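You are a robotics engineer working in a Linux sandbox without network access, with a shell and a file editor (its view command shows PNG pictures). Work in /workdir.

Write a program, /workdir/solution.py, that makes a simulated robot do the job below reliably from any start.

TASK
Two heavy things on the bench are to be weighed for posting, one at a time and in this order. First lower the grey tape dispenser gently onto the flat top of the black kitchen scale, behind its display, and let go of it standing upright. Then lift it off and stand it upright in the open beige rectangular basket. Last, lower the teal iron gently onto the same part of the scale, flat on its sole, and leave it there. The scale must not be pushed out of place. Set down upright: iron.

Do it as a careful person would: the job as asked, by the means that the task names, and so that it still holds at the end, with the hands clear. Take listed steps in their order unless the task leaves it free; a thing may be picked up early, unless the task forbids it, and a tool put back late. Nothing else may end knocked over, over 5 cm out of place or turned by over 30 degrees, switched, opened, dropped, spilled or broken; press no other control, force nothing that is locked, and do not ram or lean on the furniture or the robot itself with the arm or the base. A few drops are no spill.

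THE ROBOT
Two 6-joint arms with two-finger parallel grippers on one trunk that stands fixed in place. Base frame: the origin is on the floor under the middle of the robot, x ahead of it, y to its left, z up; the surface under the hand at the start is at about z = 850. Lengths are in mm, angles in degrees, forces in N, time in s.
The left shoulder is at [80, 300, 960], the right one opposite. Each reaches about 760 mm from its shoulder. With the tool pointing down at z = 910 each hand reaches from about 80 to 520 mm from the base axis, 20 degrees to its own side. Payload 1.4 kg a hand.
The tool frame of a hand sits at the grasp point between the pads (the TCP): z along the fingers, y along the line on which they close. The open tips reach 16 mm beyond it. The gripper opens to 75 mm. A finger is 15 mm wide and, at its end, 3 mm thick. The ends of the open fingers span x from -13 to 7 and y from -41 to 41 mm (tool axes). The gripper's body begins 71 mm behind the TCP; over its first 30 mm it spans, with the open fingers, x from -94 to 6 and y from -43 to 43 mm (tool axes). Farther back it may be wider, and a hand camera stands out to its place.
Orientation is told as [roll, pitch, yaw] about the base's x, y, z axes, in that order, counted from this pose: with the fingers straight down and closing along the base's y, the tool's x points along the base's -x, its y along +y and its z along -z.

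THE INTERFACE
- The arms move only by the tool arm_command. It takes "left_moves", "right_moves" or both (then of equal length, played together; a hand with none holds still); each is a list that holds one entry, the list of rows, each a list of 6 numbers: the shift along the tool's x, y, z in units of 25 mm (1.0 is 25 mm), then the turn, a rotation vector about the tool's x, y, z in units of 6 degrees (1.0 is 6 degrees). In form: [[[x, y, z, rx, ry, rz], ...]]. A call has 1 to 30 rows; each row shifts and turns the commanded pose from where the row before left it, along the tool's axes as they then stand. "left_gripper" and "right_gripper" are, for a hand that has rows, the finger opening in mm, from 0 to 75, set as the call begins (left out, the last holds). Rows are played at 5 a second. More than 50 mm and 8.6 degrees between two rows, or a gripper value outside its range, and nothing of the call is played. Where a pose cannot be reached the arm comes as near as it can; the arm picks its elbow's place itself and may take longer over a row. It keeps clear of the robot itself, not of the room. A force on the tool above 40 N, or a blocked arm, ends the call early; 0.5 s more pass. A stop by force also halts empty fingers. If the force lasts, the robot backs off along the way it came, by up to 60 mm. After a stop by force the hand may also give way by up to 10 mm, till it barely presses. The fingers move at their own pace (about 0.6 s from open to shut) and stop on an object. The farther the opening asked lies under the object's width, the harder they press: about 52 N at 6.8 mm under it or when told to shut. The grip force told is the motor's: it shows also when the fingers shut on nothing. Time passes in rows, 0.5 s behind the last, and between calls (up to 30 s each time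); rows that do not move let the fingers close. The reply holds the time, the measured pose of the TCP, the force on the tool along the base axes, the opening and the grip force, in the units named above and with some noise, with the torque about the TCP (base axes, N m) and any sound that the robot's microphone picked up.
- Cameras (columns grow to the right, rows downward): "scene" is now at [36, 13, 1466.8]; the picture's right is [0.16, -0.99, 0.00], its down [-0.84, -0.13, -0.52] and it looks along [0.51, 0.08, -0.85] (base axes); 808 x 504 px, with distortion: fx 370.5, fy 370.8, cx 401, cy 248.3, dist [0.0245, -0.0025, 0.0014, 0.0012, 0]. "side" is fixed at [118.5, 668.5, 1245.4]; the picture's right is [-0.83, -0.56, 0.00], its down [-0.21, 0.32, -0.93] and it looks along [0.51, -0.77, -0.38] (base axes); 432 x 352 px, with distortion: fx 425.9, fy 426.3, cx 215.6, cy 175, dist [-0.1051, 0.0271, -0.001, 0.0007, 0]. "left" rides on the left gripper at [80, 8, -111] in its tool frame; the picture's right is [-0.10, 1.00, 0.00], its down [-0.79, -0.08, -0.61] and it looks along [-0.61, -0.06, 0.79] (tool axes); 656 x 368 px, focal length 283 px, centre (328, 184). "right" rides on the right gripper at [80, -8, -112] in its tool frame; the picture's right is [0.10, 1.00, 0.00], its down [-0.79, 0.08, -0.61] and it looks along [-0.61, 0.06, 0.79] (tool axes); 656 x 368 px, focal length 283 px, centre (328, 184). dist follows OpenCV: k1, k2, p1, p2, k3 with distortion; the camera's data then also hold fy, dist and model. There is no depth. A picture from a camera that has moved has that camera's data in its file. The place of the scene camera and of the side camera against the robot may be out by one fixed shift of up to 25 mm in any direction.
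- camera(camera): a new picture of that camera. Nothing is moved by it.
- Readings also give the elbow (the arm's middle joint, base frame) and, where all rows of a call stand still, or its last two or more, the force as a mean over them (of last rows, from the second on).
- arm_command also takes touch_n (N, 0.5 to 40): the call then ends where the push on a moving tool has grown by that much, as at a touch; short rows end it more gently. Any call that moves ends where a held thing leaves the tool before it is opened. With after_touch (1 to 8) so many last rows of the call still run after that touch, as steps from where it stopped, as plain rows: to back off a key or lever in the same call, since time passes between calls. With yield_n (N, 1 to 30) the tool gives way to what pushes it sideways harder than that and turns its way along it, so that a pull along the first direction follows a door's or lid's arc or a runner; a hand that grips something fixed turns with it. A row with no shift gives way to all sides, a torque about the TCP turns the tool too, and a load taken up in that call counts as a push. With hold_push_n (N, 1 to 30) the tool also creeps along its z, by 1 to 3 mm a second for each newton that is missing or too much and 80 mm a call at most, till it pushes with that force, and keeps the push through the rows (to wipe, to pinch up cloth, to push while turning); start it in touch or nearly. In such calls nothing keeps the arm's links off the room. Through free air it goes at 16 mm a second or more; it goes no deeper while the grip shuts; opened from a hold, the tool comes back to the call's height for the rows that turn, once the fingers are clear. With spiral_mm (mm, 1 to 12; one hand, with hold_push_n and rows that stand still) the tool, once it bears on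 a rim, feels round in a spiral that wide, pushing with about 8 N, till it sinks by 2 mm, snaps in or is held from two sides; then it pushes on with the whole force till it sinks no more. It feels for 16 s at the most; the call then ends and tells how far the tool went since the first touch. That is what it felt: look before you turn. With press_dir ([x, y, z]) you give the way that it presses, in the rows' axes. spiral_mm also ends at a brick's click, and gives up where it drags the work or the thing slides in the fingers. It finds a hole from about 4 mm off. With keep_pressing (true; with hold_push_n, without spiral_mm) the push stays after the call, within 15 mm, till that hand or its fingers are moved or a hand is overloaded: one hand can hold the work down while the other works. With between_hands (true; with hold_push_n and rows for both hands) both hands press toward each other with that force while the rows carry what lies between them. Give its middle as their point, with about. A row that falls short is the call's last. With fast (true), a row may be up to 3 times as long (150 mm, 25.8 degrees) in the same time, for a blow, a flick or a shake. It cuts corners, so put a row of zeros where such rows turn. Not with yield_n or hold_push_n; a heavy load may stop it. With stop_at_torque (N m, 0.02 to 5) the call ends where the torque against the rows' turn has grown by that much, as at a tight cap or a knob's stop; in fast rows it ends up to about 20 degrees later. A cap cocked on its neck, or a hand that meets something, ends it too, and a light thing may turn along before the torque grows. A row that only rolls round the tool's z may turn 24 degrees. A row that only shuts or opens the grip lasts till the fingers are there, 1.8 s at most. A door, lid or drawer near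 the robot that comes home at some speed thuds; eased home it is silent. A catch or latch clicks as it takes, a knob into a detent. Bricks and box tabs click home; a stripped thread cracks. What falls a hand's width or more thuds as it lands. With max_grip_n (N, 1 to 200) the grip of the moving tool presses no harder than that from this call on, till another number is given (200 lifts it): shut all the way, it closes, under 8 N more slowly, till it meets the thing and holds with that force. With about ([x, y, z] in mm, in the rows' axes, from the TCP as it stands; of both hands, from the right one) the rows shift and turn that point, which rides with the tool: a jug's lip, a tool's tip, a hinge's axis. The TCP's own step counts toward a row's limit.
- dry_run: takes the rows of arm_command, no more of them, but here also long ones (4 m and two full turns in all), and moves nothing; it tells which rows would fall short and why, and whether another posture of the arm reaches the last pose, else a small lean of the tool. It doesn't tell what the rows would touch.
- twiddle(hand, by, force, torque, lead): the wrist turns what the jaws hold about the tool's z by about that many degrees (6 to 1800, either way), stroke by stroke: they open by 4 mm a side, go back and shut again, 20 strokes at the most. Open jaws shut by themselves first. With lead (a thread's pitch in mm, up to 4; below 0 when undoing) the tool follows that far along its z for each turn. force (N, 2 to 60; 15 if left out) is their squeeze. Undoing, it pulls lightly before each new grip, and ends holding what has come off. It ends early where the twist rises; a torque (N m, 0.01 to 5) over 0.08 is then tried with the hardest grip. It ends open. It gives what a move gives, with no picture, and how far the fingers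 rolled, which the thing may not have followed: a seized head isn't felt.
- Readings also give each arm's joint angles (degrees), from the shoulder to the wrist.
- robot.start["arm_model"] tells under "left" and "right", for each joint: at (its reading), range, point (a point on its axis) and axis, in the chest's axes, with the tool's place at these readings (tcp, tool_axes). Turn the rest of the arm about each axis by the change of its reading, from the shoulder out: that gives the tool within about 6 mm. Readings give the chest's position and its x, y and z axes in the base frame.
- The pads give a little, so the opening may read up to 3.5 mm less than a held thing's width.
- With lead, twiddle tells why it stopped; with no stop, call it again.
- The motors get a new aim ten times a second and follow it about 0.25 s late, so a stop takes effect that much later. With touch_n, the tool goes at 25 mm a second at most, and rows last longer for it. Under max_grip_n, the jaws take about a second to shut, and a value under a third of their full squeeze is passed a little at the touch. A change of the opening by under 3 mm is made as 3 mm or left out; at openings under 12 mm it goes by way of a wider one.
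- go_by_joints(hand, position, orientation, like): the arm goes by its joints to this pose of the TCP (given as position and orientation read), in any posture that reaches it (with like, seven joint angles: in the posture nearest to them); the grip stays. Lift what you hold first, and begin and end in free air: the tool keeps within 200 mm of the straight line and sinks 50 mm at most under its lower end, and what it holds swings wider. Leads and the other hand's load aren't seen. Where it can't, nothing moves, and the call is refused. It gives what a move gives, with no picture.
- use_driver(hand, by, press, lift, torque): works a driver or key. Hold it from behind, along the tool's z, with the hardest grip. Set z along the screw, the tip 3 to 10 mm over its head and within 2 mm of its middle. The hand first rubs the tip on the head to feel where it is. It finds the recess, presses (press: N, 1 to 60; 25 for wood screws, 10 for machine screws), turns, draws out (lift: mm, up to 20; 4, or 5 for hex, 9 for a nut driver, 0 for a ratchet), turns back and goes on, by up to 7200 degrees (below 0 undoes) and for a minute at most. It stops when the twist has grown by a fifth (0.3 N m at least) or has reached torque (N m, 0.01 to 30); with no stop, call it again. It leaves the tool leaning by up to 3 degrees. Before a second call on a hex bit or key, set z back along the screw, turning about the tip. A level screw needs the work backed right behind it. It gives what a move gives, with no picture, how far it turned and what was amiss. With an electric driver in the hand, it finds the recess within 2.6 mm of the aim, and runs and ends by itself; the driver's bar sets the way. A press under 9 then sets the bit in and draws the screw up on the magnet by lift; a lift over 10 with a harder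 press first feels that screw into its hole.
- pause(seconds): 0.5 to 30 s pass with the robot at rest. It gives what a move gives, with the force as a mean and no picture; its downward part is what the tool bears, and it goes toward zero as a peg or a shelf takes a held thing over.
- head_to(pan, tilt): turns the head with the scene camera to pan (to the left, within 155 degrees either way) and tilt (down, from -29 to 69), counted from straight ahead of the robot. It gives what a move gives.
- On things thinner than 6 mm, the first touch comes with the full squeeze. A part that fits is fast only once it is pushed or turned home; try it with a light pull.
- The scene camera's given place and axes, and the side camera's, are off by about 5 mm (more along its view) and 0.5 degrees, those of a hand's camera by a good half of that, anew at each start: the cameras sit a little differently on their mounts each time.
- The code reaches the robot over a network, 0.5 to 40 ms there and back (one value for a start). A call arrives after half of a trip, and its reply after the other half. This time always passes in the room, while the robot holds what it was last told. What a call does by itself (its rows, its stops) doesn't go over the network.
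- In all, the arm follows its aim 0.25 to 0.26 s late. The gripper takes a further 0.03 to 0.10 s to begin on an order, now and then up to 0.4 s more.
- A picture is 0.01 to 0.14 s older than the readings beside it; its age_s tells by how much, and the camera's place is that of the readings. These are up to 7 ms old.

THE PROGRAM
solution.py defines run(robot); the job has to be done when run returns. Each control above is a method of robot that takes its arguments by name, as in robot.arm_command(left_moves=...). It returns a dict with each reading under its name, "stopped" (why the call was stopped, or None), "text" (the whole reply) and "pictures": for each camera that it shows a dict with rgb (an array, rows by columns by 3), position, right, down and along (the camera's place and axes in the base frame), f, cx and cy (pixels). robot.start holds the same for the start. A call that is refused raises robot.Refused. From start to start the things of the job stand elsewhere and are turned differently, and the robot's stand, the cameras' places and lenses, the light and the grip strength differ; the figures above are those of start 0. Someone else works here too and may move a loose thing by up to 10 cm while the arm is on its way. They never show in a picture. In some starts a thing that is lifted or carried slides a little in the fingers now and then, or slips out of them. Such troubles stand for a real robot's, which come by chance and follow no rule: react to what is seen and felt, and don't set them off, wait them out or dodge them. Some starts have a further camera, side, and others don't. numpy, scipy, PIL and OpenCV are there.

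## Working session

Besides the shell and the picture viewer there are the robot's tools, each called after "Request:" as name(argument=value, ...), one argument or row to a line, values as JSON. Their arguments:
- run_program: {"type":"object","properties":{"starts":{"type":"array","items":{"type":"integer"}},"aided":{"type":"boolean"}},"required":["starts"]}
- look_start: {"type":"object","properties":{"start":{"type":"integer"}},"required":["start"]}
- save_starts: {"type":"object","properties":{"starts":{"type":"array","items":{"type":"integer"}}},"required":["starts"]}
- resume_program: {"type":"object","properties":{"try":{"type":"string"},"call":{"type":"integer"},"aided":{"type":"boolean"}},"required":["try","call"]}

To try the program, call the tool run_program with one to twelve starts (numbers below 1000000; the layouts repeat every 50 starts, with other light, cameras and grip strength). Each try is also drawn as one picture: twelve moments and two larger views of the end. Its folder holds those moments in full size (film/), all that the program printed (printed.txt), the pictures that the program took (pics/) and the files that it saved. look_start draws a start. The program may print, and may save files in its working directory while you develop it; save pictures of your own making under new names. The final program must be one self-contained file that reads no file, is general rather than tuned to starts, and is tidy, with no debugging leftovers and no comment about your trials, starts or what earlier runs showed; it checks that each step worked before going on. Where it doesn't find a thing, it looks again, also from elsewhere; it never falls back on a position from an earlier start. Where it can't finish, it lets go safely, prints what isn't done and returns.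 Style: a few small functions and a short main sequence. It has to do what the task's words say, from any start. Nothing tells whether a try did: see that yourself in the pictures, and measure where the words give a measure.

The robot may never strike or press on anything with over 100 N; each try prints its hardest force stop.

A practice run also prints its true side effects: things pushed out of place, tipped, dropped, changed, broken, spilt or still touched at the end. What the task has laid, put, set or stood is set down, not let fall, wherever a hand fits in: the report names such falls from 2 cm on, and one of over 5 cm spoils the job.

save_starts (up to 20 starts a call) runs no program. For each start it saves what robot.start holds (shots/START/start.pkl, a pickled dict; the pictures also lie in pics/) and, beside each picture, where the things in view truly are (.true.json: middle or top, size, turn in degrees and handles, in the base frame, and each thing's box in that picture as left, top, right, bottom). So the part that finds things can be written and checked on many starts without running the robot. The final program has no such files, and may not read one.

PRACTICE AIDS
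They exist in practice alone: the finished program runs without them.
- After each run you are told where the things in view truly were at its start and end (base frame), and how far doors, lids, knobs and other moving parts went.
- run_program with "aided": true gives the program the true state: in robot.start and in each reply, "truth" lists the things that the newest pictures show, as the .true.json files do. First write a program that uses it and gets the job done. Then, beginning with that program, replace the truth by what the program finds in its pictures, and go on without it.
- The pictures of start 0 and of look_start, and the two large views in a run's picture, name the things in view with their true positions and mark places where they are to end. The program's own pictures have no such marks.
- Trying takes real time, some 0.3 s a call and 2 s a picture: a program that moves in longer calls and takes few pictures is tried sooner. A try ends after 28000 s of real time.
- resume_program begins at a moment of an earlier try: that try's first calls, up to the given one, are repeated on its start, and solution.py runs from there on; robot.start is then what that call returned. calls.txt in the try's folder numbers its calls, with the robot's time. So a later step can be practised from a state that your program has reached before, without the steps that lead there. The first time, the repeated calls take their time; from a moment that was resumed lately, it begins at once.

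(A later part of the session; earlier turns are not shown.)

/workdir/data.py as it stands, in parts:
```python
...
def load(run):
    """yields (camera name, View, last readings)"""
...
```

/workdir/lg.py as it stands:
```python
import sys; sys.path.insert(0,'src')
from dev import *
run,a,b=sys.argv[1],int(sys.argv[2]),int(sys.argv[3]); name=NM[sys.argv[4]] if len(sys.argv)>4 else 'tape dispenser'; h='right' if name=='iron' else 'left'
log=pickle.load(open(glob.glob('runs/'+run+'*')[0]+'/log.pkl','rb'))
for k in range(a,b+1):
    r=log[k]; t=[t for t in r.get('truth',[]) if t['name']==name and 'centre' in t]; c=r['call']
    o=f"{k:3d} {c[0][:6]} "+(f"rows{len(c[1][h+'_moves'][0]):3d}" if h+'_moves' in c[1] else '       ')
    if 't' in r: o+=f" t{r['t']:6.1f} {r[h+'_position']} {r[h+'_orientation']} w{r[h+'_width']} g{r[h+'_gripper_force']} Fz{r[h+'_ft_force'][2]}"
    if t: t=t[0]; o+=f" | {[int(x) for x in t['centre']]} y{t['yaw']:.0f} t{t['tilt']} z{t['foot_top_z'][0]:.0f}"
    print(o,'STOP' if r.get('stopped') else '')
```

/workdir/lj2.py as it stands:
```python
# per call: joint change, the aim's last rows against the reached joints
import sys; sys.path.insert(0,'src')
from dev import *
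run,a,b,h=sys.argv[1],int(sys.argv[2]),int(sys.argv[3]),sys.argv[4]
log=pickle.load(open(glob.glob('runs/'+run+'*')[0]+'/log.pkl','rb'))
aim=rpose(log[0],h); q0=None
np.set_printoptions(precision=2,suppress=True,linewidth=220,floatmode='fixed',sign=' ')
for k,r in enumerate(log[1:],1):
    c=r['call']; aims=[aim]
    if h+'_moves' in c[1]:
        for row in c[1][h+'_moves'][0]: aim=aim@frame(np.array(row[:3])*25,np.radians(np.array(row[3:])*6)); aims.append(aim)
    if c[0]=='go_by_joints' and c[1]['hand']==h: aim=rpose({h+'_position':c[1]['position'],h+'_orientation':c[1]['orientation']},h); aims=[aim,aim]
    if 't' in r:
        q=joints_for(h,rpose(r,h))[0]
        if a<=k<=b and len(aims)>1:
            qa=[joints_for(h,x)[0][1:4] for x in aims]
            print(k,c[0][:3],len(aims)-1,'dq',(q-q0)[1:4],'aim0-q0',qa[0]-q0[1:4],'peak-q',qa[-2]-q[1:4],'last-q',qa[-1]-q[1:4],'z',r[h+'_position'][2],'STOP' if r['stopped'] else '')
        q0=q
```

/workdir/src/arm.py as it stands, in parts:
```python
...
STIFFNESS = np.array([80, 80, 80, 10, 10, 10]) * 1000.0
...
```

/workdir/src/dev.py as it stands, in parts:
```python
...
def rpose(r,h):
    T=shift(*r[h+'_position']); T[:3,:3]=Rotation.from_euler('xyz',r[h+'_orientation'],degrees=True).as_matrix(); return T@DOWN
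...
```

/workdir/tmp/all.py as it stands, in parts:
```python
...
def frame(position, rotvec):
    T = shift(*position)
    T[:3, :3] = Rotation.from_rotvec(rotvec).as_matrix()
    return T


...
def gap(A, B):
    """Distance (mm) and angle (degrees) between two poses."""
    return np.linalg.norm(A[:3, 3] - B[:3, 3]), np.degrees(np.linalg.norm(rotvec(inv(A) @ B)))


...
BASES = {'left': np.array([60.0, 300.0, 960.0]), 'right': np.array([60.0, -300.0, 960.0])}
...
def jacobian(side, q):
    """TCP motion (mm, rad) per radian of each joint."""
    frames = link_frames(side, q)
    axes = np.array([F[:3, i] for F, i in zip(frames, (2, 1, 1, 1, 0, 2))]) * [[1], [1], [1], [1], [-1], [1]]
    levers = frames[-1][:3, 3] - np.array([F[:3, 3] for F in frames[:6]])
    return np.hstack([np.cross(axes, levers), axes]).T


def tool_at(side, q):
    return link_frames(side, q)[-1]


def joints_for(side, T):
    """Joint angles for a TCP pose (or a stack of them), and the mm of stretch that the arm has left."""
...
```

```bash
cd /workdir; python lg.py 029_start12 108 120 iron; python lj.py 029_start12 110 119 right; python lj2.py 029_start12 110 119 right; python - <<'E'
import pickle
log=pickle.load(open('runs/029_start12/log.pkl','rb'))
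print(log[113]['text'][:900]); print(log[113]['call'])
E
```

```text
108 arm_co rows 13 t 265.6 [620.0, -389.1, 970.8] [-29.0, 13.5, 85.3] w75.0 g0.0 Fz0.3 | [613, -395, 926] y92 t0 z850 
109 arm_co rows  6 t 267.3 [619.7, -391.7, 971.3] [-29.4, 13.7, 84.9] w75.0 g0.0 Fz-0.7 | [613, -395, 926] y92 t0 z850 
110 arm_co rows  6 t 269.1 [619.3, -390.4, 976.5] [-29.5, 13.8, 84.8] w75.0 g0.1 Fz0.5 | [613, -395, 926] y92 t0 z850 
111 arm_co rows  3 t 270.6 [618.1, -390.3, 975.8] [-29.2, 13.8, 84.8] w27.7 g49.6 Fz0.3 | [613, -395, 926] y92 t0 z850 
112 camera         | [613, -395, 926] y92 t0 z850 
113 arm_co rows  4 t 272.7 [620.4, -389.2, 975.9] [-29.6, 13.4, 85.1] w27.7 g50.5 Fz-0.5 | [616, -394, 926] y93 t0 z850 STOP
114 go_by_         t 273.5 [621.9, -388.8, 981.2] [-30.5, 13.6, 85.0] w27.7 g50.2 Fz-7.4 | [617, -394, 926] y93 t0 z850 
115 camera         | [617, -394, 926] y93 t0 z850 
116 arm_co rows  4 t 275.6 [621.4, -388.7, 975.9] [-29.7, 13.2, 85.4] w27.7 g50.0 Fz-0.1 | [617, -393, 926] y93 t0 z850 STOP
117 go_by_         t 276.4 [623.3, -388.9, 980.7] [-30.6, 13.5, 85.3] w27.7 g49.4 Fz-14.5 | [618, -394, 926] y93 t1 z850 
118 arm_co rows  8 t 279.1 [625.9, -389.3, 977.4] [-31.1, 13.1, 85.4] w27.7 g49.6 Fz0.6 | [622, -393, 927] y93 t2 z849 STOP
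119 go_by_         t 279.9 [628.9, -388.6, 982.2] [-32.2, 13.4, 85.2] w27.7 g50.2 Fz-11.1 | [625, -394, 927] y93 t2 z849 
120 arm_co rows  3 t 281.0 [628.2, -388.3, 977.9] [-31.6, 13.2, 85.6] w27.7 g49.4 Fz1.5 | [625, -393, 927] y94 t2 z849 
110 6 q [ -0.71  42.04  58.30  50.34 -14.21 -92.90] aim-q [ 0.13 -0.68 -0.14  0.02 -0.24  0.28] aim [ 619.00 -390.00  984.00] lag [ 7.50  0.90] 
111 3 q [ -0.70  42.02  58.37  50.61 -14.23 -92.81] aim-q [ 0.11 -0.65 -0.21 -0.26 -0.22  0.19] aim [ 619.00 -390.00  984.00] lag [ 8.30  1.20] 
112 cam q [ -0.88  42.00  58.46  50.57 -14.02 -92.98]
113 4 q [ -0.73  42.09  58.29  50.15 -13.70 -93.00] aim-q [ 0.00  0.00  0.00  0.00  0.00  0.00] aim [ 620.00 -389.00  976.00] lag [ 0.00  0.00] ('was', array([ 619.00, -390.00,  984.00]), array([ 641.00, -402.00, 1078.00]), array([ 97.10,  16.30]))
114 0 q [ -0.62  41.65  58.31  49.68 -13.93 -93.15] aim-q [-0.10 -4.44 -3.29 -7.58 -4.37 -1.09] aim [ 644.00 -401.00 1071.00] lag [ 92.90  15.70] 
115 cam q [ -0.80  41.72  58.28  49.69 -13.76 -93.29]
116 4 q [ -0.77  42.12  58.24  50.01 -13.36 -93.23] aim-q [ 0.00  0.00  0.00  0.00  0.00  0.00] aim [ 621.00 -389.00  976.00] lag [ 0.00  0.00] ('was', array([ 644.00, -401.00, 1071.00]), array([ 644.00, -401.00, 1071.00]), array([ 0.00,  0.00]))
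117 0 q [ -0.71  41.80  58.21  49.46 -13.64 -93.46] aim-q [-0.06 -4.56 -3.26 -7.58 -4.22 -1.00] aim [ 645.00 -401.00 1071.00] lag [ 93.70  15.70] 
118 8 q [ -0.89  41.89  58.92  48.10 -13.13 -93.61] aim-q [ 0.00  0.00  0.00  0.00  0.00  0.00] aim [ 626.00 -389.00  977.00] lag [ 0.00  0.00] ('was', array([ 645.00, -401.00, 1071.00]), array([ 648.00, -401.00, 1069.00]), array([ 3.60,  1.20]))
119 0 q [ -0.71  41.74  58.70  47.39 -13.51 -93.70] aim-q [-0.18 -4.80 -3.14 -7.94 -4.02 -1.16] aim [ 650.00 -401.00 1076.00] lag [ 97.20  16.10] 
110 arm 6 dq [-0.10 -0.95  1.00] aim0-q0 [-0.49 -0.29  0.04] peak-q [-0.68 -0.14  0.02] last-q [-0.68 -0.14  0.02] z 976.5 
111 arm 3 dq [-0.03  0.07  0.27] aim0-q0 [-0.68 -0.14  0.02] peak-q [-0.65 -0.21 -0.26] last-q [-0.65 -0.21 -0.26] z 975.8 
113 arm 4 dq [ 0.07 -0.07 -0.46] aim0-q0 [-0.65 -0.21 -0.26] peak-q [-4.36 -2.58 -5.69] last-q [-5.57 -3.40 -7.66] z 975.9 STOP
114 go_ 1 dq [-0.43  0.01 -0.47] aim0-q0 [-4.88 -3.28 -8.05] peak-q [-4.44 -3.29 -7.58] last-q [-4.44 -3.29 -7.58] z 981.2 
116 arm 4 dq [ 0.46 -0.07  0.33] aim0-q0 [-4.44 -3.29 -7.58] peak-q [-4.91 -3.22 -7.91] last-q [-4.91 -3.22 -7.91] z 975.9 STOP
117 go_ 1 dq [-0.32 -0.03 -0.55] aim0-q0 [-4.89 -3.29 -8.13] peak-q [-4.56 -3.26 -7.58] last-q [-4.56 -3.26 -7.58] z 980.7 
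118 arm 8 dq [ 0.10  0.71 -1.36] aim0-q0 [-4.56 -3.26 -7.58] peak-q [-5.08 -2.00 -8.93] last-q [-5.08 -2.00 -8.93] z 977.4 STOP
119 go_ 1 dq [-0.15 -0.22 -0.71] aim0-q0 [-4.94 -3.35 -8.64] peak-q [-4.80 -3.14 -7.94] last-q [-4.80 -3.14 -7.94] z 982.2 
t: 272.7
left_position: [249.0, 517.5, 1081.7]
left_orientation: [-0.3, -20.4, 49.8]
left_ft_force: [0.3, 0.7, 0.3]
left_moment: [0.02, -0.03, -0.03]
left_width: 74.6
left_gripper_force: 0.0
left_joint angles: [-49.2, -1.4, 0.0, 82.2, 78.8, 89.9, 0.6]
left_elbow: [69.0, 310.1, 1223.9]
right_position: [620.4, -389.2, 975.9]
right_orientation: [-29.6, 13.4, 85.1]
right_ft_force: [-2.9, 0.0, -0.5]
right_moment: [0.0, 0.34, -0.08]
right_width: 27.7
right_gripper_force: 50.5
right_joint angles: [-0.7, 42.0, 0.0, 58.4, 50.0, 103.7, -93.0]
right_elbow: [257.1, -303.0, 1156.0]
right joints allow a turn about the tool's z of: [60.0, -20.0]
chest position: [-0.0, -0.1, 960.0]
chest axes: [[1.0, 0.0, -0.0001], [0.0, 1.0, 0.0], [0.0001, 0.0, 1.0]]
head pan, tilt: [-5.0, 50.1]
stops so far: 2
stopped in row 4 (right hand): the arm was blocked; the commanded pose is now the measured one
('arm_command', {'right_moves': [[[0.30762241211577473, -0.6920793377427663, -0.5822057181879677, 0.6325296058731081, 0.22619690311997406, 0.12102999061618959], [0.3228275515332734, -0.7061230672981128, -0.5777138327120724, 0.6276352795676691, 0.2294166553295178, 0.1341437565407876], [0.3378015390986775, -0.7198335903281986, -0.572163480359734, 0.6224576772420145, 0.23257425206956348, 0.14717974205137446], [0.3524822435818942, -0.7331844229658964, -0.5655743210420234, 0.6169990695419042, 0.23566538735427547, 0.16013249020983758]]], 'fast': True})
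```

```bash
cd /workdir; cat runs/028*/out.txt | cut -c1-200; diff old/src_ctx6a/arm.py src/arm.py; cat lag4.py
```

```text
carry lag [88.6 14. ] [ 9. -6. 88.] sag [14. -7. 80.] dq [-2.79, -2.42, -8.74] moved [23.38, -41.32, 7.19] D [715. -30. 927.] 9
gbj up0 0.8 ok lag [104.3  15.3] sag 81.0 dq [-4.52, -1.65, -9.23] D [714. -31. 927.] 18.7
gbj up2 0.8 ok lag [103.5  15.4] sag 82.0 dq [-4.43, -1.61, -9.36] D [713. -31. 950.] 18.7
gbj up6 0.8 ok lag [100.1  15.1] sag 82.0 dq [-3.86, -2.09, -9.19] D [708. -29. 999.] 18.7
pause 1.5 ok lag [100.5  15.1] sag 82.0 dq [-3.91, -2.1, -9.15] D [708. -28. 999.] 18.7
gbj 0.8 ok lag [78.7 13.4] sag 82.0 dq [-2.05, -2.01, -9.32] D [708. -28. 999.] 18.7
gbj 0.7 ok lag [100.7  15.3] sag 82.0 dq [-3.87, -2.1, -9.31] D [708. -28. 999.] 18.7
   !! 217.4 stopped in row 4 (left hand): the arm was blocked; the commanded pose is now the measured one []
{'touch_n': 40} 1.9 STOP lag [183.3  28.7] sag 75.0 dq [-6.95, -3.96, -17.81] D [689. -19. 935.] 18.7
gbj 0.8 ok lag [107.5  16.2] sag 82.0 dq [-4.13, -2.43, -9.6] D [710. -28. 971.] 18.7
gbj 0.8 ok lag [112.5  16.5] sag 82.0 dq [-4.51, -2.59, -9.38] D [708. -28. 987.] 18.7
{'fast': True} 1.5 ok lag [110.3  16.3] sag 82.0 dq [-4.48, -2.32, -9.51] D [ 706.  -27. 1000.] 18.7
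gbj 0.8 ok lag [76.9 13.3] sag 82.0 dq [-1.7, -2.29, -9.31] D [ 707.  -28. 1001.] 18.7
gbj 0.7 ok lag [102.8  15.6] sag 82.0 dq [-3.8, -2.41, -9.41] D [707. -28. 997.] 18.7
   !! 223.9 stopped in row 4 (left hand): the arm was blocked; the commanded pose is now the measured one []
{'left_gripper': 0} 1.9 STOP lag [183.1  28.8] sag 75.0 dq [-6.88, -3.95, -17.99] D [688. -19. 935.] 18.7
gbj 0.8 ok lag [109.5  16.3] sag 82.0 dq [-3.89, -3.2, -9.18] D [709. -27. 968.] 18.7
gbj 0.8 ok lag [112.7  16.5] sag 82.0 dq [-4.5, -2.66, -9.31] D [708. -27. 987.] 18.7
   !! 227.3 stopped in row 4 (left hand): the arm was blocked; the commanded pose is now the measured one []
{'stop_at_torque': 5} 1.8 STOP lag [176.   27.8] sag 76.0 dq [-6.45, -3.93, -17.41] D [690. -18. 942.] 18.7
gbj 0.8 ok lag [109.6  16.3] sag 82.0 dq [-4.19, -2.71, -9.38] D [710. -28. 968.] 18.7
gbj 0.8 ok lag [111.8  16.4] sag 82.0 dq [-4.45, -2.65, -9.26] D [708. -27. 988.] 18.7
   !! 230.7 stopped in row 4 (left hand): the arm was blocked; the commanded pose is now the measured one []
{'max_grip_n': 200} 1.8 STOP lag [178.3  28.1] sag 75.0 dq [-6.58, -3.97, -17.54] D [690. -18. 940.] 18.7
gbj 0.8 ok lag [105.9  15.8] sag 82.0 dq [-3.71, -3.08, -9.06] D [710. -27. 971.] 18.7
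gbj 0.8 ok lag [115.   16.6] sag 82.0 dq [-4.7, -2.74, -9.14] D [709. -27. 985.] 18.7
   !! 234.1 stopped in row 4 (left hand): the arm was blocked; the commanded pose is now the measured one []
{'yield_n': 30} 1.8 STOP lag [176.8  28. ] sag 75.0 dq [-6.42, -3.99, -17.58] D [690. -18. 941.] 18.7
gbj 0.8 ok lag [110.7  16.4] sag 82.0 dq [-3.97, -3.24, -9.15] D [710. -27. 967.] 18.7
gbj 0.8 ok lag [114.3  16.6] sag 82.0 dq [-4.46, -3.01, -9.11] D [708. -26. 986.] 18.7
   !! 237.6 stopped in row 4 (left hand): the arm was blocked; the commanded pose is now the measured one []
{} 1.9 STOP lag [180.1  28.4] sag 75.0 dq [-6.46, -4.35, -17.6] D [689. -17. 938.] 18.7
END 237.6
38c38
<         self.load, self.slack, self.grip, self.woods = NO_LOAD, 0, None, []
---
>         self.load, self.grip, self.woods = NO_LOAD, None, []
59a60
>         """The rows are short, but sent as `fast`: otherwise the sag of a stretched, loaded arm is taken for a blockage."""
68c69
<             stopped = self.read(self.robot.arm_command(**{self.side + '_moves': [rows[first:first + 30]]}, **options))
---
>             stopped = self.read(self.robot.arm_command(**{self.side + '_moves': [rows[first:first + 30]]}, fast=True, **options))
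75,77c76
<         """One row for each wanted pose, while the load changes over to `load`.
< 
<         A last row leaves part of the load to the joints' friction, since an arm that ends far behind its aim counts as blocked."""
---
>         """One row for each wanted pose, while the load changes over to `load`."""
79c78
<         lead = joints_for(self.side, self.aim)[0] + self.slack - last - self.sag(last, self.load)
---
>         lead = joints_for(self.side, self.aim)[0] - last - self.sag(last, self.load)
85,86c84
<             sag = self.sag(q, self.load + share * (load - self.load))
<             aims.append(q + lead + sag)
---
>             aims.append(q + lead + self.sag(q, self.load + share * (load - self.load)))
88,89c86,87
<         self.load, self.slack = load, .9 * np.clip(lead, -1.5 * friction, 1.5 * friction) + .65 * friction * np.clip(sag / 2, -1, 1)
<         self.command([tool_at(self.side, np.clip(aim, AIM_LOW, JOINT_HIGH)) for aim in aims + [aims[-1] - self.slack]])
---
>         self.load = load
>         self.command([tool_at(self.side, np.clip(aim, AIM_LOW, JOINT_HIGH)) for aim in aims])
108c106
<         self.load, self.slack = NO_LOAD, 0
---
>         self.load = NO_LOAD
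126c124
<         self.aim, self.slack = T, 0
---
>         self.aim = T
import sys; sys.path.insert(0,'src')
from dev import *
from arm import STIFFNESS
np.set_printoptions(precision=2,suppress=True,linewidth=220,floatmode='fixed',sign=' ')
for run in sorted(glob.glob('runs/02[05-9]*')):
  log=pickle.load(open(run+'/log.pkl','rb'))
  for h in BASES:
    aim=rpose(log[0],h); errs=[]
    for k,r in enumerate(log[1:],1):
        c=r['call']
        if c[0]=='go_by_joints' and c[1]['hand']==h: aim=rpose({h+'_position':c[1]['position'],h+'_orientation':c[1]['orientation']},h)
        if h+'_moves' in c[1]:
            for row in c[1][h+'_moves'][0]: aim=aim@frame(np.array(row[:3])*25,np.radians(np.array(row[3:])*6))
            m=rpose(r,h); q=joints_for(h,m)[0]; J=jacobian(h,q)
            w=np.r_[r[h+'_ft_force'],np.array(r[h+'_moment'])*1000]; d=-np.degrees(J.T@w/STIFFNESS)
            if r['stopped']:
                P=tool_at(h,q+d)
                if 'blocked' in r['stopped']:
                    JJ=jacobian(h,q+d); C=JJ@np.diag(1/STIFFNESS)@JJ.T
                    print(run[5:],k,h[0],'w',r[h+'_width'],'lag at stop',(joints_for(h,aim)[0]-q-d)[1:5],np.round(gap(aim,P),1),'vec',(aim-P)[:3,3].round(),'sag',(C[:3,2]*(6.1 if h=='left' else 12.6)).round())
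                aim=P
            elif not errs or errs[-1] is not None: errs.append(joints_for(h,aim)[0]-q-d)
    print('   ',run[5:],h,'err of force-derived lag',np.median(np.abs(errs),0))
```

```bash
cd /workdir; cat > lag5.py <<'E'
import sys; sys.path.insert(0,'src')
from dev import *
from arm import STIFFNESS
np.set_printoptions(precision=1,suppress=True,linewidth=220,floatmode='fixed',sign=' ')
rows=[]
for run in sorted(glob.glob('runs/'+sys.argv[1]+'*')):
  log=pickle.load(open(run+'/log.pkl','rb'))
  for h in BASES:
    aim=rpose(log[0],h); prev=aim; t0=0
    for k,r in enumerate(log[1:],1):
        c=r['call']
        if c[0]=='go_by_joints' and c[1]['hand']==h: aim=rpose({h+'_position':c[1]['position'],h+'_orientation':c[1]['orientation']},h)
        if h+'_moves' in c[1]:
            a0=aim; n=len(c[1][h+'_moves'][0])
            for row in c[1][h+'_moves'][0]: aim=aim@frame(np.array(row[:3])*25,np.radians(np.array(row[3:])*6))
            m=rpose(r,h); q=joints_for(h,m)[0]; J=jacobian(h,q)
            w=np.r_[r[h+'_ft_force'],np.array(r[h+'_moment'])*1000]; d=-np.degrees(J.T@w/STIFFNESS)
            P=tool_at(h,q+d) if r['stopped'] else m
            if r['stopped'] and 'blocked' not in r['stopped']: aim=P; prev=m; continue
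            g=gap(aim,P)
            if g[0]>float(sys.argv[2]) or r['stopped']:
                rows.append((h,g[0],f"{run[5:]:12s} {k:3d} {h[0]} n{n:2d} lag {g[0]:5.1f} {g[1]:4.1f} dq{(joints_for(h,aim)[0]-joints_for(h,P)[0])[1:5]} moved {gap(prev,P)[0]:5.1f} aim moved {gap(a0,aim)[0]:5.1f} dt {r['t']-t0-.2*n:.1f} F{np.array(r[h+'_ft_force'])} "+('STOP' if r['stopped'] else '')))
            if r['stopped']: aim=P
        if 't' in r: prev=rpose(r,h); t0=r['t']
for x in sorted(rows): print(x[2])
E
python lag5.py 029 86
```

```text
029_start1    47 l n 4 lag  70.4 12.4 dq[-2.7 -2.0 -7.5  0.2] moved   7.0 aim moved  68.1 dt 2.0 F[ 0.8  0.2 -0.4] STOP
029_start16   58 l n 8 lag  71.9 10.0 dq[-3.8 -0.3 -6.0  0.5] moved  14.8 aim moved   0.9 dt 1.1 F[-2.4  0.8  0.2] STOP
029_start16   89 l n 6 lag  75.9 10.8 dq[-2.5 -3.1 -5.1  1.0] moved  16.7 aim moved   7.1 dt 1.0 F[-1.9  0.9 -1.6] STOP
029_start16   56 l n 8 lag  75.9 10.5 dq[-3.7 -0.7 -6.1  0.2] moved  18.1 aim moved   2.4 dt 1.8 F[-4.3  1.1 -0.2] STOP
029_start1    85 l n 8 lag  86.9 14.0 dq[-3.0 -1.5 -9.5 -0.2] moved  11.3 aim moved  17.8 dt 1.7 F[-0.7 -0.4 -0.6] STOP
029_start16   51 l n 8 lag  87.4 13.5 dq[-3.6 -2.8 -7.2 -0.8] moved  22.8 aim moved  31.9 dt 0.5 F[-2.1  0.5 -8.5] 
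029_start12   87 l n 9 lag  88.4 13.5 dq[-3.8 -2.9 -6.8 -0.6] moved  23.2 aim moved  33.7 dt 0.5 F[ 0.1  0.5 -8.6] 
029_start16   85 l n 4 lag  91.7 13.7 dq[-3.2 -2.7 -7.8  0.8] moved   7.0 aim moved  86.8 dt 1.5 F[14.7 -5.2 -6.3] 
029_start16   88 l n 7 lag  98.8 14.1 dq[-4.1 -2.5 -7.4  1.0] moved   8.5 aim moved  51.7 dt 1.2 F[ 9.2 -3.2 -7.2] 
029_start15  153 l n 6 lag  99.0 15.3 dq[-4.0 -1.7 -9.6  0.6] moved   1.0 aim moved   1.6 dt 1.1 F[ 8.4 -2.9 -5.7] 
029_start15  151 l n26 lag  99.6 15.3 dq[-4.2 -1.5 -9.6  0.4] moved 311.6 aim moved 321.6 dt 1.2 F[ 8.1 -3.6 -5.2] 
029_start1    82 l n24 lag 102.0 18.0 dq[ -2.6  -1.6 -13.7  -0.7] moved 273.4 aim moved 281.1 dt 1.8 F[ 1.1 -1.0 -3.8] STOP
029_start16   53 l n25 lag 108.2 19.0 dq[ -2.6  -2.0 -14.2  -0.2] moved 305.4 aim moved 311.6 dt 1.8 F[ 1.4 -1.1 -4.4] STOP
029_start12   89 l n23 lag 116.0 19.1 dq[ -4.7  -1.0 -13.3  -0.9] moved 254.5 aim moved 264.6 dt 1.8 F[ 1.4 -0.8 -5.1] STOP
029_start12  113 r n 4 lag  83.7 11.7 dq[-5.2 -2.6 -2.2 -6.2] moved  31.7 aim moved  97.1 dt 1.3 F[-2.9  0.0 -0.5] STOP
029_start1   111 r n 6 lag  87.1 15.5 dq[-5.0 -3.7 -6.1  4.5] moved   1.9 aim moved   5.4 dt 0.6 F[ 7.6  2.4 -9.8] 
029_start12  140 r n 4 lag  87.4 15.0 dq[-4.2 -2.7 -7.6 -5.0] moved   7.8 aim moved  97.7 dt 0.8 F[ -8.0  -0.4 -13.9] 
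029_start16  172 r n 8 lag  88.5 17.7 dq[-4.4 -2.3 -9.8  4.0] moved  14.5 aim moved  10.6 dt 0.8 F[  0.6  -0.7 -11.5] 
029_start12  116 r n 4 lag  91.3 14.8 dq[-4.7 -3.0 -6.2 -5.8] moved   9.0 aim moved   0.0 dt 1.3 F[ 0.0 -0.7 -0.1] STOP
029_start12  118 r n 8 lag  93.5 15.7 dq[-5.1 -1.9 -7.3 -6.6] moved  15.2 aim moved   3.6 dt 1.1 F[-0.4 -1.3  0.6] STOP
029_start16  116 r n 8 lag 107.7 17.8 dq[-5.1 -2.5 -9.6  3.6] moved  10.6 aim moved   3.3 dt 1.0 F[-0.3  0.6  0.3] STOP
029_start16  114 r n 4 lag 108.7 17.6 dq[-5.0 -3.2 -8.9  2.5] moved   6.5 aim moved   0.0 dt 1.3 F[-1.1  0.7 -0.7] STOP
029_start16  138 r n 4 lag 110.4 16.4 dq[-5.3 -3.9 -6.9  1.8] moved  18.4 aim moved 118.9 dt 1.4 F[-1.1 -0.7 -0.8] STOP
029_start16  168 r n10 lag 110.8 19.1 dq[-4.0 -4.6 -9.9  1.6] moved  39.9 aim moved  25.9 dt 0.6 F[ -5.4   1.4 -13.1] 
029_start16  143 r n 8 lag 120.1 21.0 dq[ -5.3  -2.5 -12.4   1.5] moved   9.3 aim moved   4.6 dt 1.1 F[ 0.1 -0.4  0.1] STOP
029_start16  111 r n 4 lag 120.5 19.0 dq[-6.3 -3.1 -8.9  2.3] moved   5.6 aim moved 118.2 dt 1.3 F[-0.4 -0.1  0.3] STOP
029_start16  141 r n 4 lag 124.3 21.2 dq[ -5.2  -3.7 -11.5   2.1] moved   9.9 aim moved   0.0 dt 1.3 F[ 0.4 -0.1 -0.1] STOP
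029_start16  167 r n 4 lag 125.3 20.7 dq[ -5.7  -3.2 -11.2   2.0] moved   6.6 aim moved 120.8 dt 0.8 F[-13.5   4.6 -16.6] 
```

```bash
cd /workdir; python lag5.py '02[0-7]' 84 | cut -c1-140 | tail -70
```

```text
026_start12    4 l n 2 lag   9.2  7.3 dq[-1.3  4.4 -7.4  0.3] moved  11.1 aim moved   2.3 dt 1.0 F[ 1.3 -1.6 -5.1] STOP
024_start3     3 l n 3 lag  32.1  5.6 dq[-0.4 -1.9 -3.3 -0.2] moved  21.9 aim moved   6.7 dt 1.1 F[ 0.3 -0.4 -2.7] STOP
025_start12  112 l n 8 lag  78.1 11.4 dq[-3.3 -1.9 -6.1  0.2] moved  23.2 aim moved  19.5 dt 1.0 F[-1.9  1.0 -0.3] STOP
025_start12  210 l n 7 lag  78.8 12.8 dq[-2.7 -1.9 -8.3 -0.5] moved   4.1 aim moved   8.5 dt 1.8 F[-1.2  1.1 -0.5] STOP
025_start12   83 l n 5 lag  80.6 13.0 dq[-2.9 -1.6 -8.5 -0.9] moved   3.0 aim moved   1.5 dt 1.8 F[-1.5  0.5 -1.2] STOP
024_start3     5 l n 3 lag  83.8 13.1 dq[-2.7 -3.3 -7.1 -0.2] moved  13.1 aim moved   6.7 dt 1.0 F[ 0.8 -0.6 -4.2] STOP
024_start3     6 l n 4 lag  84.1 12.2 dq[-2.5 -4.4 -5.3  0.1] moved  49.6 aim moved  96.9 dt 1.0 F[ 0.5 -0.1 -5.2] STOP
020_start0   117 l n19 lag  85.3 13.1 dq[-4.0 -1.7 -7.3  1.3] moved 132.2 aim moved 135.4 dt 0.5 F[ 8.4 -2.3 -4.8] 
025_start7    67 l n24 lag  85.4 13.7 dq[-3.0 -2.0 -8.7  1.1] moved 147.5 aim moved 146.1 dt 0.5 F[ 4.8 -0.9 -4.9] 
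025_start7    70 l n 7 lag  85.8 13.6 dq[-3.2 -1.9 -8.5  0.5] moved   2.4 aim moved   2.3 dt 1.5 F[-4.7  1.6 -7.7] 
025_start12  240 l n 8 lag  86.0 13.1 dq[-3.4 -2.3 -7.4 -0.6] moved  10.1 aim moved  18.9 dt 0.5 F[-2.3  0.5 -6.1] 
025_start12  202 l n 8 lag  86.3 13.0 dq[-3.3 -2.4 -7.3 -0.7] moved  11.1 aim moved  18.8 dt 0.5 F[ 5.5 -2.4 -7.1] 
025_start12  142 l n 8 lag  86.9 13.1 dq[-3.4 -2.5 -7.2 -0.6] moved  10.5 aim moved  17.6 dt 0.5 F[-3.9  1.8 -7.8] 
025_start12  177 l n 8 lag  87.8 13.2 dq[-3.2 -2.6 -7.4 -0.8] moved  11.8 aim moved  19.2 dt 1.1 F[-2.1  0.6 -0.8] STOP
025_start7    71 l n 7 lag  87.8 13.9 dq[-3.5 -1.5 -8.9  0.8] moved   0.3 aim moved   2.0 dt 0.5 F[ 5.5 -1.6 -5.8] 
025_start12  270 l n 8 lag  87.9 13.4 dq[-3.5 -2.2 -7.6 -0.6] moved   8.7 aim moved  17.0 dt 0.6 F[-5.6  2.9 -8.1] 
020_start0    74 l n19 lag  88.2 13.7 dq[-4.0 -1.7 -7.8  1.4] moved 139.2 aim moved 142.5 dt 0.5 F[12.0 -4.4 -5.1] 
020_start0   119 l n10 lag  88.5 13.7 dq[-4.0 -1.7 -8.1  1.0] moved   9.7 aim moved  14.4 dt 1.2 F[ 9.7 -2.7 -4.7] 
025_start12  234 l n 8 lag  88.6 13.4 dq[-3.6 -2.1 -7.6 -0.6] moved   6.8 aim moved  18.2 dt 0.5 F[ 4.2 -2.4 -6.2] 
025_start12  208 l n 8 lag  88.9 13.3 dq[-3.5 -2.6 -7.2 -0.3] moved   8.6 aim moved  18.3 dt 0.8 F[-7.9  3.0 -9.1] 
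025_start7    72 l n 7 lag  89.7 13.9 dq[-3.5 -1.9 -8.5  0.9] moved   2.3 aim moved   1.0 dt 0.6 F[ 0.0  0.8 -6.4] 
020_start0    76 l n 7 lag  89.8 13.6 dq[-4.0 -2.1 -7.7  1.0] moved   7.6 aim moved  10.2 dt 1.2 F[ 9.4 -2.1 -5.8] 
027_start1    52 l n25 lag  90.2 15.9 dq[ -2.2  -1.5 -12.2  -0.8] moved 270.3 aim moved 277.0 dt 1.9 F[ 1.7 -1.0 -5.6] STOP
020_start0   120 l n 6 lag  91.1 14.1 dq[-4.1 -1.8 -8.2  0.5] moved   2.5 aim moved   5.1 dt 0.5 F[ 6.7 -2.0 -5.9] 
025_start12  236 l n 7 lag  91.8 15.0 dq[-3.3 -1.9 -9.8  0.2] moved   9.2 aim moved   3.1 dt 1.7 F[-1.0  1.0 -0.2] STOP
025_start12  136 l n 8 lag  92.0 13.5 dq[-3.5 -2.8 -7.1 -0.7] moved   6.1 aim moved  18.0 dt 0.7 F[-5.6  2.5 -8.0] 
020_start0    77 l n 6 lag  92.7 13.3 dq[-4.1 -2.8 -6.6  0.2] moved   1.0 aim moved   3.6 dt 0.5 F[ 3.8 -1.2 -7.7] 
025_start12  173 l n 8 lag  93.5 14.2 dq[-3.6 -2.5 -8.0 -1.1] moved   7.0 aim moved  15.6 dt 1.1 F[-0.9  0.0 -0.7] STOP
020_start3    89 l n 7 lag  94.6 15.8 dq[ -4.5  -1.1 -10.1  -0.3] moved   9.5 aim moved  11.1 dt 1.8 F[ 0.7 -0.5 -4.4] STOP
025_start12  138 l n 7 lag  96.0 15.3 dq[-3.6 -1.9 -9.8 -1.8] moved   8.4 aim moved   4.1 dt 1.8 F[-2.6  0.1 -0.1] STOP
025_start12  204 l n 7 lag  99.1 15.9 dq[ -3.8  -1.9 -10.1   0.5] moved  17.4 aim moved   3.4 dt 1.8 F[-0.6  1.2  0.1] STOP
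025_start12  108 l n 5 lag 103.0 16.2 dq[-3.7 -2.6 -9.8 -0.8] moved  16.2 aim moved  83.2 dt 1.9 F[ 3.1 -1.9  0.8] STOP
020_start3   213 l n 6 lag 105.4 17.4 dq[ -4.2  -2.8 -10.3   0.5] moved  23.4 aim moved   4.5 dt 1.0 F[ 1.2  0.2 -3.3] STOP
020_start3   172 l n 7 lag 110.5 18.8 dq[ -4.3  -2.5 -12.0  -0.3] moved  24.6 aim moved   9.8 dt 1.7 F[ 1.8 -0.7 -3.4] STOP
020_start0    78 l n 6 lag 113.3 18.1 dq[ -4.4  -2.9 -10.8   1.2] moved  19.6 aim moved   3.1 dt 1.1 F[ 1.0  0.4 -3.8] STOP
020_start3   132 l n 6 lag 114.4 19.6 dq[ -4.8  -2.3 -12.5  -0.2] moved  30.8 aim moved   6.0 dt 1.0 F[ 2.9 -1.0 -3.6] STOP
025_start12   80 l n24 lag 121.2 20.2 dq[ -4.1  -2.0 -14.0  -0.2] moved 249.9 aim moved 267.9 dt 1.8 F[ 1.4 -0.4 -3.5] STOP
027_start12  176 r n 9 lag  46.0  7.8 dq[-1.2 -1.1 -5.2  1.5] moved  23.8 aim moved  15.1 dt 1.0 F[-0.2  0.9 -1.3] STOP
027_start12  174 r n 9 lag  48.6  7.8 dq[-1.5 -1.3 -5.0  0.6] moved  17.8 aim moved  15.2 dt 1.7 F[-0.5  0.2 -0.7] STOP
027_start12  171 r n 8 lag  79.5 12.4 dq[-2.8 -2.1 -7.6  1.1] moved   9.1 aim moved  16.6 dt 1.0 F[-0.5  0.5 -1.0] STOP
020_start58  107 r n11 lag  84.0 15.7 dq[-3.8 -3.8 -7.8 -2.8] moved  43.5 aim moved  46.2 dt 0.5 F[ -7.7  -0.9 -16.2] 
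025_start11   78 r n 8 lag  84.5 15.5 dq[-4.5 -3.3 -7.3  1.4] moved  13.4 aim moved  13.5 dt 0.6 F[-10.3  -7.0 -18.9] 
021_start8    16 r n 4 lag  84.7  8.3 dq[-22.0  50.2 -30.0   8.2] moved   1.0 aim moved  42.0 dt -0.0 F[ 3.4  2.1 -9.2] 
020_start0   187 r n 4 lag  87.5 15.0 dq[-4.7 -3.4 -5.0  7.3] moved   4.2 aim moved  85.3 dt 0.7 F[  5.4   0.4 -10.0] 
020_start0   194 r n11 lag  88.4 15.6 dq[-5.4 -2.1 -6.7  6.8] moved   7.3 aim moved  16.2 dt 0.6 F[ 9.8  1.9 -8.7] 
025_start7    99 r n10 lag  89.1 15.3 dq[-4.9 -3.5 -6.5  3.3] moved  29.6 aim moved  18.5 dt 0.9 F[ 8.8  5.2 -7.9] 
027_start16  109 r n24 lag  89.6 14.4 dq[-2.4 -2.3 -9.6 -0.1] moved 254.4 aim moved 258.1 dt 1.3 F[-8.3 -4.7 -5.9] 
020_start0   192 r n 8 lag  94.2 15.7 dq[-5.7 -2.8 -6.0  6.7] moved  26.7 aim moved  12.0 dt 0.7 F[  1.1  -0.3 -14.6] 
020_start58  109 r n23 lag  94.7 17.5 dq[-4.8 -3.7 -8.9  1.0] moved 155.5 aim moved 173.9 dt 0.7 F[ -0.3  -1.1 -14.5] 
027_start12  107 r n19 lag  96.0 16.4 dq[ -3.1  -1.8 -11.5   0.0] moved 113.8 aim moved 130.0 dt 1.1 F[ 1.3  0.6 -3.7] STOP
020_start0   142 r n 4 lag  96.1 16.5 dq[-4.8 -2.3 -8.8  6.0] moved   5.3 aim moved 104.9 dt 0.9 F[ 8.4 -2.3 -9.8] 
020_start0   193 r n 7 lag  96.7 16.1 dq[-6.1 -2.7 -6.2  6.8] moved   7.4 aim moved  10.4 dt 0.5 F[  0.5   0.4 -14.7] 
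027_start16  111 r n 9 lag  98.7 17.0 dq[ -2.4  -2.3 -12.3  -0.1] moved   5.2 aim moved   5.0 dt 1.6 F[ 1.6  0.6 -4.2] STOP
020_start0   143 r n11 lag 115.7 18.1 dq[-6.1 -3.5 -8.6  5.7] moved  42.1 aim moved  63.3 dt 0.6 F[ -3.3   1.8 -15.2] 
020_start0   148 r n10 lag 118.9 21.2 dq[ -4.4  -4.5 -11.8   6.0] moved  33.5 aim moved 122.0 dt 1.1 F[ 0.6  2.0 -3.4] STOP
020_start0   145 r n25 lag 149.2 27.1 dq[ -6.0  -4.1 -17.2   4.4] moved 349.7 aim moved 354.8 dt 1.3 F[-0.4 -1.3 -1.5] STOP
```

```bash
cd /workdir; cat > lag6.py <<'E'
import sys; sys.path.insert(0,'src')
from dev import *
from arm import STIFFNESS
np.set_printoptions(precision=1,suppress=True,linewidth=220,floatmode='fixed',sign=' ')
rows=[]
for run in sorted(glob.glob('runs/02[0579]*')):
  log=pickle.load(open(run+'/log.pkl','rb'))
  for h in BASES:
    aim=rpose(log[0],h); prev=aim; t0=0; sure=True
    for k,r in enumerate(log[1:],1):
        c=r['call']
        if c[0]=='go_by_joints' and c[1]['hand']==h: aim=rpose({h+'_position':c[1]['position'],h+'_orientation':c[1]['orientation']},h); sure=True
        if h+'_moves' in c[1]:
            a0=aim; n=len(c[1][h+'_moves'][0])
            for row in c[1][h+'_moves'][0]: aim=aim@frame(np.array(row[:3])*25,np.radians(np.array(row[3:])*6))
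            m=rpose(r,h); q=joints_for(h,m)[0]; J=jacobian(h,q); C=J@np.diag(1/STIFFNESS)@J.T
            w=np.r_[r[h+'_ft_force'],np.array(r[h+'_moment'])*1000]; d=-np.degrees(J.T@w/STIFFNESS)
            wd=r[h+'_width']; name='iron' if 24<wd<33 else 'tape dispenser'
            t=[t for t in r.get('truth',[]) if t['name']==name and 'centre' in t]
            if sure and t and 10<wd<70:
                t=t[0]; g=gap(aim,m); W=12.6 if name=='iron' else 6.1
                rows.append(dict(id=f'{run[5:]} {k}',name=name[:4],n=n,lag=g[0],rot=g[1],vec=(aim-m)[:3,3],sag=np.linalg.norm(C[:3,2])*W,z=t['foot_top_z'][0],tilt=t['tilt'],F=w[:3],stop=r['stopped'],dt=r['t']-t0-.2*n,moved=gap(prev,m)[0],fast=c[1].get('fast',False),dq=joints_for(h,aim)[0]-q))
            if r['stopped']: aim=tool_at(h,q+d); sure=False
        if 't' in r: prev=rpose(r,h); t0=r['t']
pickle.dump(rows,open('tmp/lagrows.pkl','wb'))
for x in sorted(rows,key=lambda x:(x['name'],x['lag'])):
    down=min(abs(x['z']-z) for z in (850,856,868))<1.6
    if down and x['lag']>float(sys.argv[1]) : print(f"{x['id']:16s} {x['name']} n{x['n']:2d} lag {x['lag']:5.1f} {x['rot']:4.1f} sag {x['sag']:5.1f} z{x['z']:.0f} t{x['tilt']} Fz{x['F'][2]:5.1f} dt{x['dt']:.1f} mv{x['moved']:4.0f}",'F'*x['fast'],'STOP' if x['stop'] else '')
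E
python lag6.py 64
```

```text
025_start3 79    iron n 7 lag  64.7 12.3 sag  57.7 z868 t3 Fz-14.5 dt0.6 mv   3  
020_start0 167   iron n 4 lag  69.7 13.0 sag  74.9 z868 t0 Fz-13.1 dt0.7 mv   3  
029_start16 174  iron n11 lag  73.9 15.7 sag  93.7 z867 t2 Fz -4.0 dt0.6 mv  10 F 
025_start12 303  iron n 5 lag  74.9 13.2 sag  83.7 z850 t1 Fz -7.5 dt0.8 mv   7  
020_start58 114  iron n 6 lag  75.0 13.9 sag  67.0 z869 t3 Fz-15.4 dt0.5 mv   4  
027_start1 83    iron n 9 lag  75.9 13.8 sag  74.4 z867 t2 Fz -9.2 dt0.8 mv  22  
025_start7 102   iron n14 lag  78.9 14.1 sag  88.4 z868 t3 Fz-11.9 dt0.6 mv  17  
025_start11 80   iron n13 lag  80.1 14.9 sag  83.8 z867 t2 Fz -2.5 dt0.6 mv  11  
020_start58 106  iron n 4 lag  83.6 15.2 sag  85.6 z850 t0 Fz-14.2 dt0.7 mv   4  
025_start11 77   iron n 9 lag  83.9 15.2 sag  80.1 z867 t1 Fz -8.8 dt0.8 mv  27  
029_start1 110   iron n 8 lag  84.7 15.3 sag  74.9 z868 t3 Fz -8.6 dt0.7 mv  20 F 
029_start1 111   iron n 6 lag  87.1 15.5 sag  75.8 z868 t4 Fz -9.8 dt0.6 mv   2 F 
029_start12 140  iron n 4 lag  87.4 15.0 sag  99.5 z850 t1 Fz-13.9 dt0.8 mv   8 F 
020_start0 187   iron n 4 lag  87.5 15.0 sag  86.4 z868 t0 Fz-10.0 dt0.7 mv   4  
020_start0 194   iron n11 lag  88.4 15.6 sag  88.1 z868 t2 Fz -8.7 dt0.6 mv   7  
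020_start0 192   iron n 8 lag  94.2 15.7 sag  86.7 z868 t1 Fz-14.6 dt0.7 mv  27  
029_start12 118  iron n 8 lag  94.7 16.5 sag 100.6 z849 t2 Fz  0.6 dt1.1 mv   4 F STOP
020_start0 142   iron n 4 lag  96.1 16.5 sag 106.6 z849 t1 Fz -9.8 dt0.9 mv   5  
029_start12 116  iron n 4 lag  98.1 16.5 sag  97.8 z850 t0 Fz -0.1 dt1.3 mv   5 F STOP
029_start12 113  iron n 4 lag 104.8 17.3 sag  97.3 z850 t0 Fz -0.5 dt1.3 mv   3 F STOP
029_start16 116  iron n 8 lag 116.2 20.3 sag 116.1 z850 t0 Fz  0.3 dt1.0 mv   4 F STOP
029_start16 143  iron n 8 lag 116.4 20.2 sag 118.7 z850 t0 Fz  0.1 dt1.1 mv   5 F STOP
029_start16 114  iron n 4 lag 118.2 19.8 sag 115.0 z850 t0 Fz -0.7 dt1.3 mv   4 F STOP
029_start16 141  iron n 4 lag 119.1 19.8 sag 117.3 z850 t0 Fz -0.1 dt1.3 mv   4 F STOP
029_start16 111  iron n 4 lag 125.0 20.4 sag 114.9 z850 t0 Fz  0.3 dt1.3 mv   0 F STOP
029_start16 138  iron n 4 lag 128.1 20.4 sag 117.4 z850 t0 Fz -0.8 dt1.4 mv   1 F STOP
020_start0 145   iron n25 lag 158.1 28.7 sag 105.7 z868 t1 Fz -1.5 dt1.3 mv 344  STOP
027_start15 100  tape n11 lag  65.0 11.1 sag  75.3 z856 t0 Fz -3.8 dt0.5 mv   7  
025_start7 75    tape n12 lag  65.6 11.0 sag  75.2 z856 t1 Fz -3.0 dt0.7 mv   4  
029_start1 50    tape n 4 lag  65.6 11.6 sag  60.8 z868 t0 Fz -4.8 dt1.3 mv   1 F 
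029_start12 61   tape n 6 lag  66.0  9.9 sag  52.8 z868 t2 Fz -6.7 dt0.5 mv   6 F 
027_start1 56    tape n 9 lag  67.9 11.2 sag  79.3 z856 t1 Fz -4.1 dt0.5 mv   2  
029_start12 92   tape n 8 lag  68.5 10.8 sag  72.6 z856 t4 Fz -5.7 dt1.2 mv   8 F 
027_start12 174  tape n 9 lag  68.7 11.5 sag  75.7 z856 t1 Fz -0.7 dt1.7 mv   4  STOP
027_start12 176  tape n 9 lag  68.8 11.6 sag  76.5 z856 t2 Fz -1.3 dt1.0 mv   3  STOP
027_start12 170  tape n 5 lag  69.6 11.7 sag  76.2 z856 t0 Fz -4.8 dt1.2 mv   4  
025_start12 245  tape n12 lag  70.4 12.1 sag  73.4 z856 t2 Fz -4.8 dt0.5 mv   8  
025_start12 147  tape n11 lag  70.4 11.6 sag  75.6 z856 t3 Fz -2.2 dt0.7 mv   5  
029_start1 79    tape n 4 lag  71.0 12.3 sag  60.8 z868 t0 Fz -7.3 dt1.3 mv   3 F 
025_start12 212  tape n 9 lag  71.1 11.8 sag  71.9 z856 t0 Fz -4.6 dt0.5 mv   1  
025_start12 179  tape n 9 lag  71.2 11.5 sag  72.0 z856 t1 Fz -2.9 dt0.6 mv   2  
029_start15 148  tape n 4 lag  71.3 12.0 sag  63.0 z868 t0 Fz -6.4 dt1.2 mv   3 F 
027_start16 115  tape n 9 lag  71.6 12.0 sag  79.7 z856 t1 Fz -2.9 dt0.6 mv   3  
025_start12 274  tape n12 lag  71.8 11.9 sag  74.0 z856 t0 Fz -3.7 dt0.5 mv   9  
029_start16 92   tape n 8 lag  71.9 11.7 sag  77.2 z856 t1 Fz -1.5 dt1.2 mv   2 F 
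025_start12 114  tape n 9 lag  72.2 11.7 sag  74.0 z856 t1 Fz -4.5 dt0.6 mv   2  
029_start1 87    tape n 8 lag  72.6 11.7 sag  79.1 z856 t1 Fz -3.1 dt0.6 mv   3 F 
025_start12 77   tape n 5 lag  72.8 12.2 sag  66.0 z868 t0 Fz -3.7 dt1.3 mv   3  
029_start1 47    tape n 4 lag  72.9 12.7 sag  60.5 z868 t0 Fz -0.4 dt2.0 mv   1 F STOP
025_start12 85   tape n 9 lag  73.3 11.4 sag  72.6 z856 t4 Fz -6.5 dt0.6 mv   3  
025_start12 242  tape n 8 lag  75.1 12.2 sag  73.0 z867 t2 Fz -6.4 dt1.2 mv   6  
027_start15 98   tape n 7 lag  75.5 12.4 sag  74.0 z857 t2 Fz -4.4 dt0.5 mv   2  
027_start1 55    tape n 9 lag  75.6 12.1 sag  78.6 z856 t2 Fz -6.6 dt1.2 mv   8  
025_start12 233  tape n 5 lag  77.7 12.4 sag  73.6 z856 t0 Fz -7.2 dt1.3 mv   3  
025_start12 239  tape n 5 lag  77.8 12.4 sag  71.4 z856 t0 Fz -6.9 dt1.2 mv   1  
029_start12 86   tape n 4 lag  78.4 12.9 sag  66.3 z868 t0 Fz -6.6 dt1.3 mv   3 F 
029_start15 156  tape n 6 lag  78.5 12.5 sag  74.9 z867 t1 Fz -5.2 dt0.5 mv   6 F 
025_start12 201  tape n 5 lag  78.8 12.5 sag  74.6 z856 t0 Fz -5.5 dt1.2 mv   3  
029_start16 50   tape n 4 lag  79.1 12.7 sag  67.5 z868 t0 Fz -6.8 dt1.3 mv   3 F 
025_start12 207  tape n 5 lag  79.3 12.5 sag  72.9 z856 t0 Fz -5.8 dt1.3 mv   1  
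025_start12 141  tape n 5 lag  79.8 12.3 sag  73.5 z856 t0 Fz -6.1 dt1.3 mv   1  
025_start12 135  tape n 5 lag  79.9 12.5 sag  75.5 z856 t0 Fz -7.6 dt1.3 mv   4  
025_start12 269  tape n 5 lag  79.9 12.6 sag  73.7 z856 t0 Fz -4.8 dt1.2 mv   3  
025_start12 176  tape n 5 lag  80.2 12.5 sag  74.1 z856 t1 Fz -4.8 dt1.3 mv   1  
025_start12 172  tape n 5 lag  81.9 12.5 sag  75.8 z856 t0 Fz -4.6 dt1.3 mv   3  
025_start12 111  tape n 5 lag  82.4 12.8 sag  75.9 z856 t0 Fz -5.7 dt1.3 mv   1  
025_start12 108  tape n 5 lag  86.9 13.2 sag  75.4 z856 t0 Fz  0.8 dt1.9 mv   1  STOP
029_start1 85    tape n 8 lag  87.9 14.0 sag  77.8 z856 t2 Fz -0.6 dt1.7 mv  12 F STOP
027_start12 171  tape n 8 lag  88.3 13.8 sag  74.9 z856 t0 Fz -1.0 dt1.0 mv   4  STOP
029_start16 58   tape n 8 lag  88.4 13.5 sag  79.4 z856 t2 Fz  0.2 dt1.1 mv   3 F STOP
025_start12 210  tape n 7 lag  94.1 15.7 sag  71.1 z856 t0 Fz -0.5 dt1.8 mv  12  STOP
025_start12 236  tape n 7 lag  97.2 16.0 sag  71.0 z856 t0 Fz -0.2 dt1.7 mv  13  STOP
025_start12 204  tape n 7 lag  98.0 15.7 sag  72.4 z856 t0 Fz  0.1 dt1.8 mv  15  STOP
025_start12 83   tape n 5 lag  98.4 16.1 sag  71.5 z856 t4 Fz -1.2 dt1.8 mv  16  STOP
025_start12 173  tape n 8 lag  98.8 14.9 sag  73.6 z856 t1 Fz -0.7 dt1.1 mv   7  STOP
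029_start16 89   tape n 6 lag 100.6 14.9 sag  75.9 z856 t0 Fz -1.6 dt1.0 mv   9 F STOP
025_start12 177  tape n 8 lag 104.1 16.3 sag  71.1 z856 t1 Fz -0.8 dt1.1 mv  10  STOP
025_start12 138  tape n 7 lag 104.4 17.1 sag  72.9 z856 t0 Fz -0.1 dt1.8 mv   9  STOP
025_start12 112  tape n 8 lag 105.5 16.7 sag  73.0 z856 t1 Fz -0.3 dt1.0 mv   9  STOP
029_start16 56   tape n 8 lag 108.9 17.2 sag  78.9 z856 t2 Fz -0.2 dt1.8 mv  16 F STOP
020_start3 21    tape n25 lag 146.7 34.0 sag  24.3 z850 t12 Fz -0.5 dt-1.0 mv  87  STOP
029_start16 53   tape n25 lag 160.1 26.1 sag  81.0 z867 t3 Fz -4.4 dt1.8 mv 293 F STOP
```

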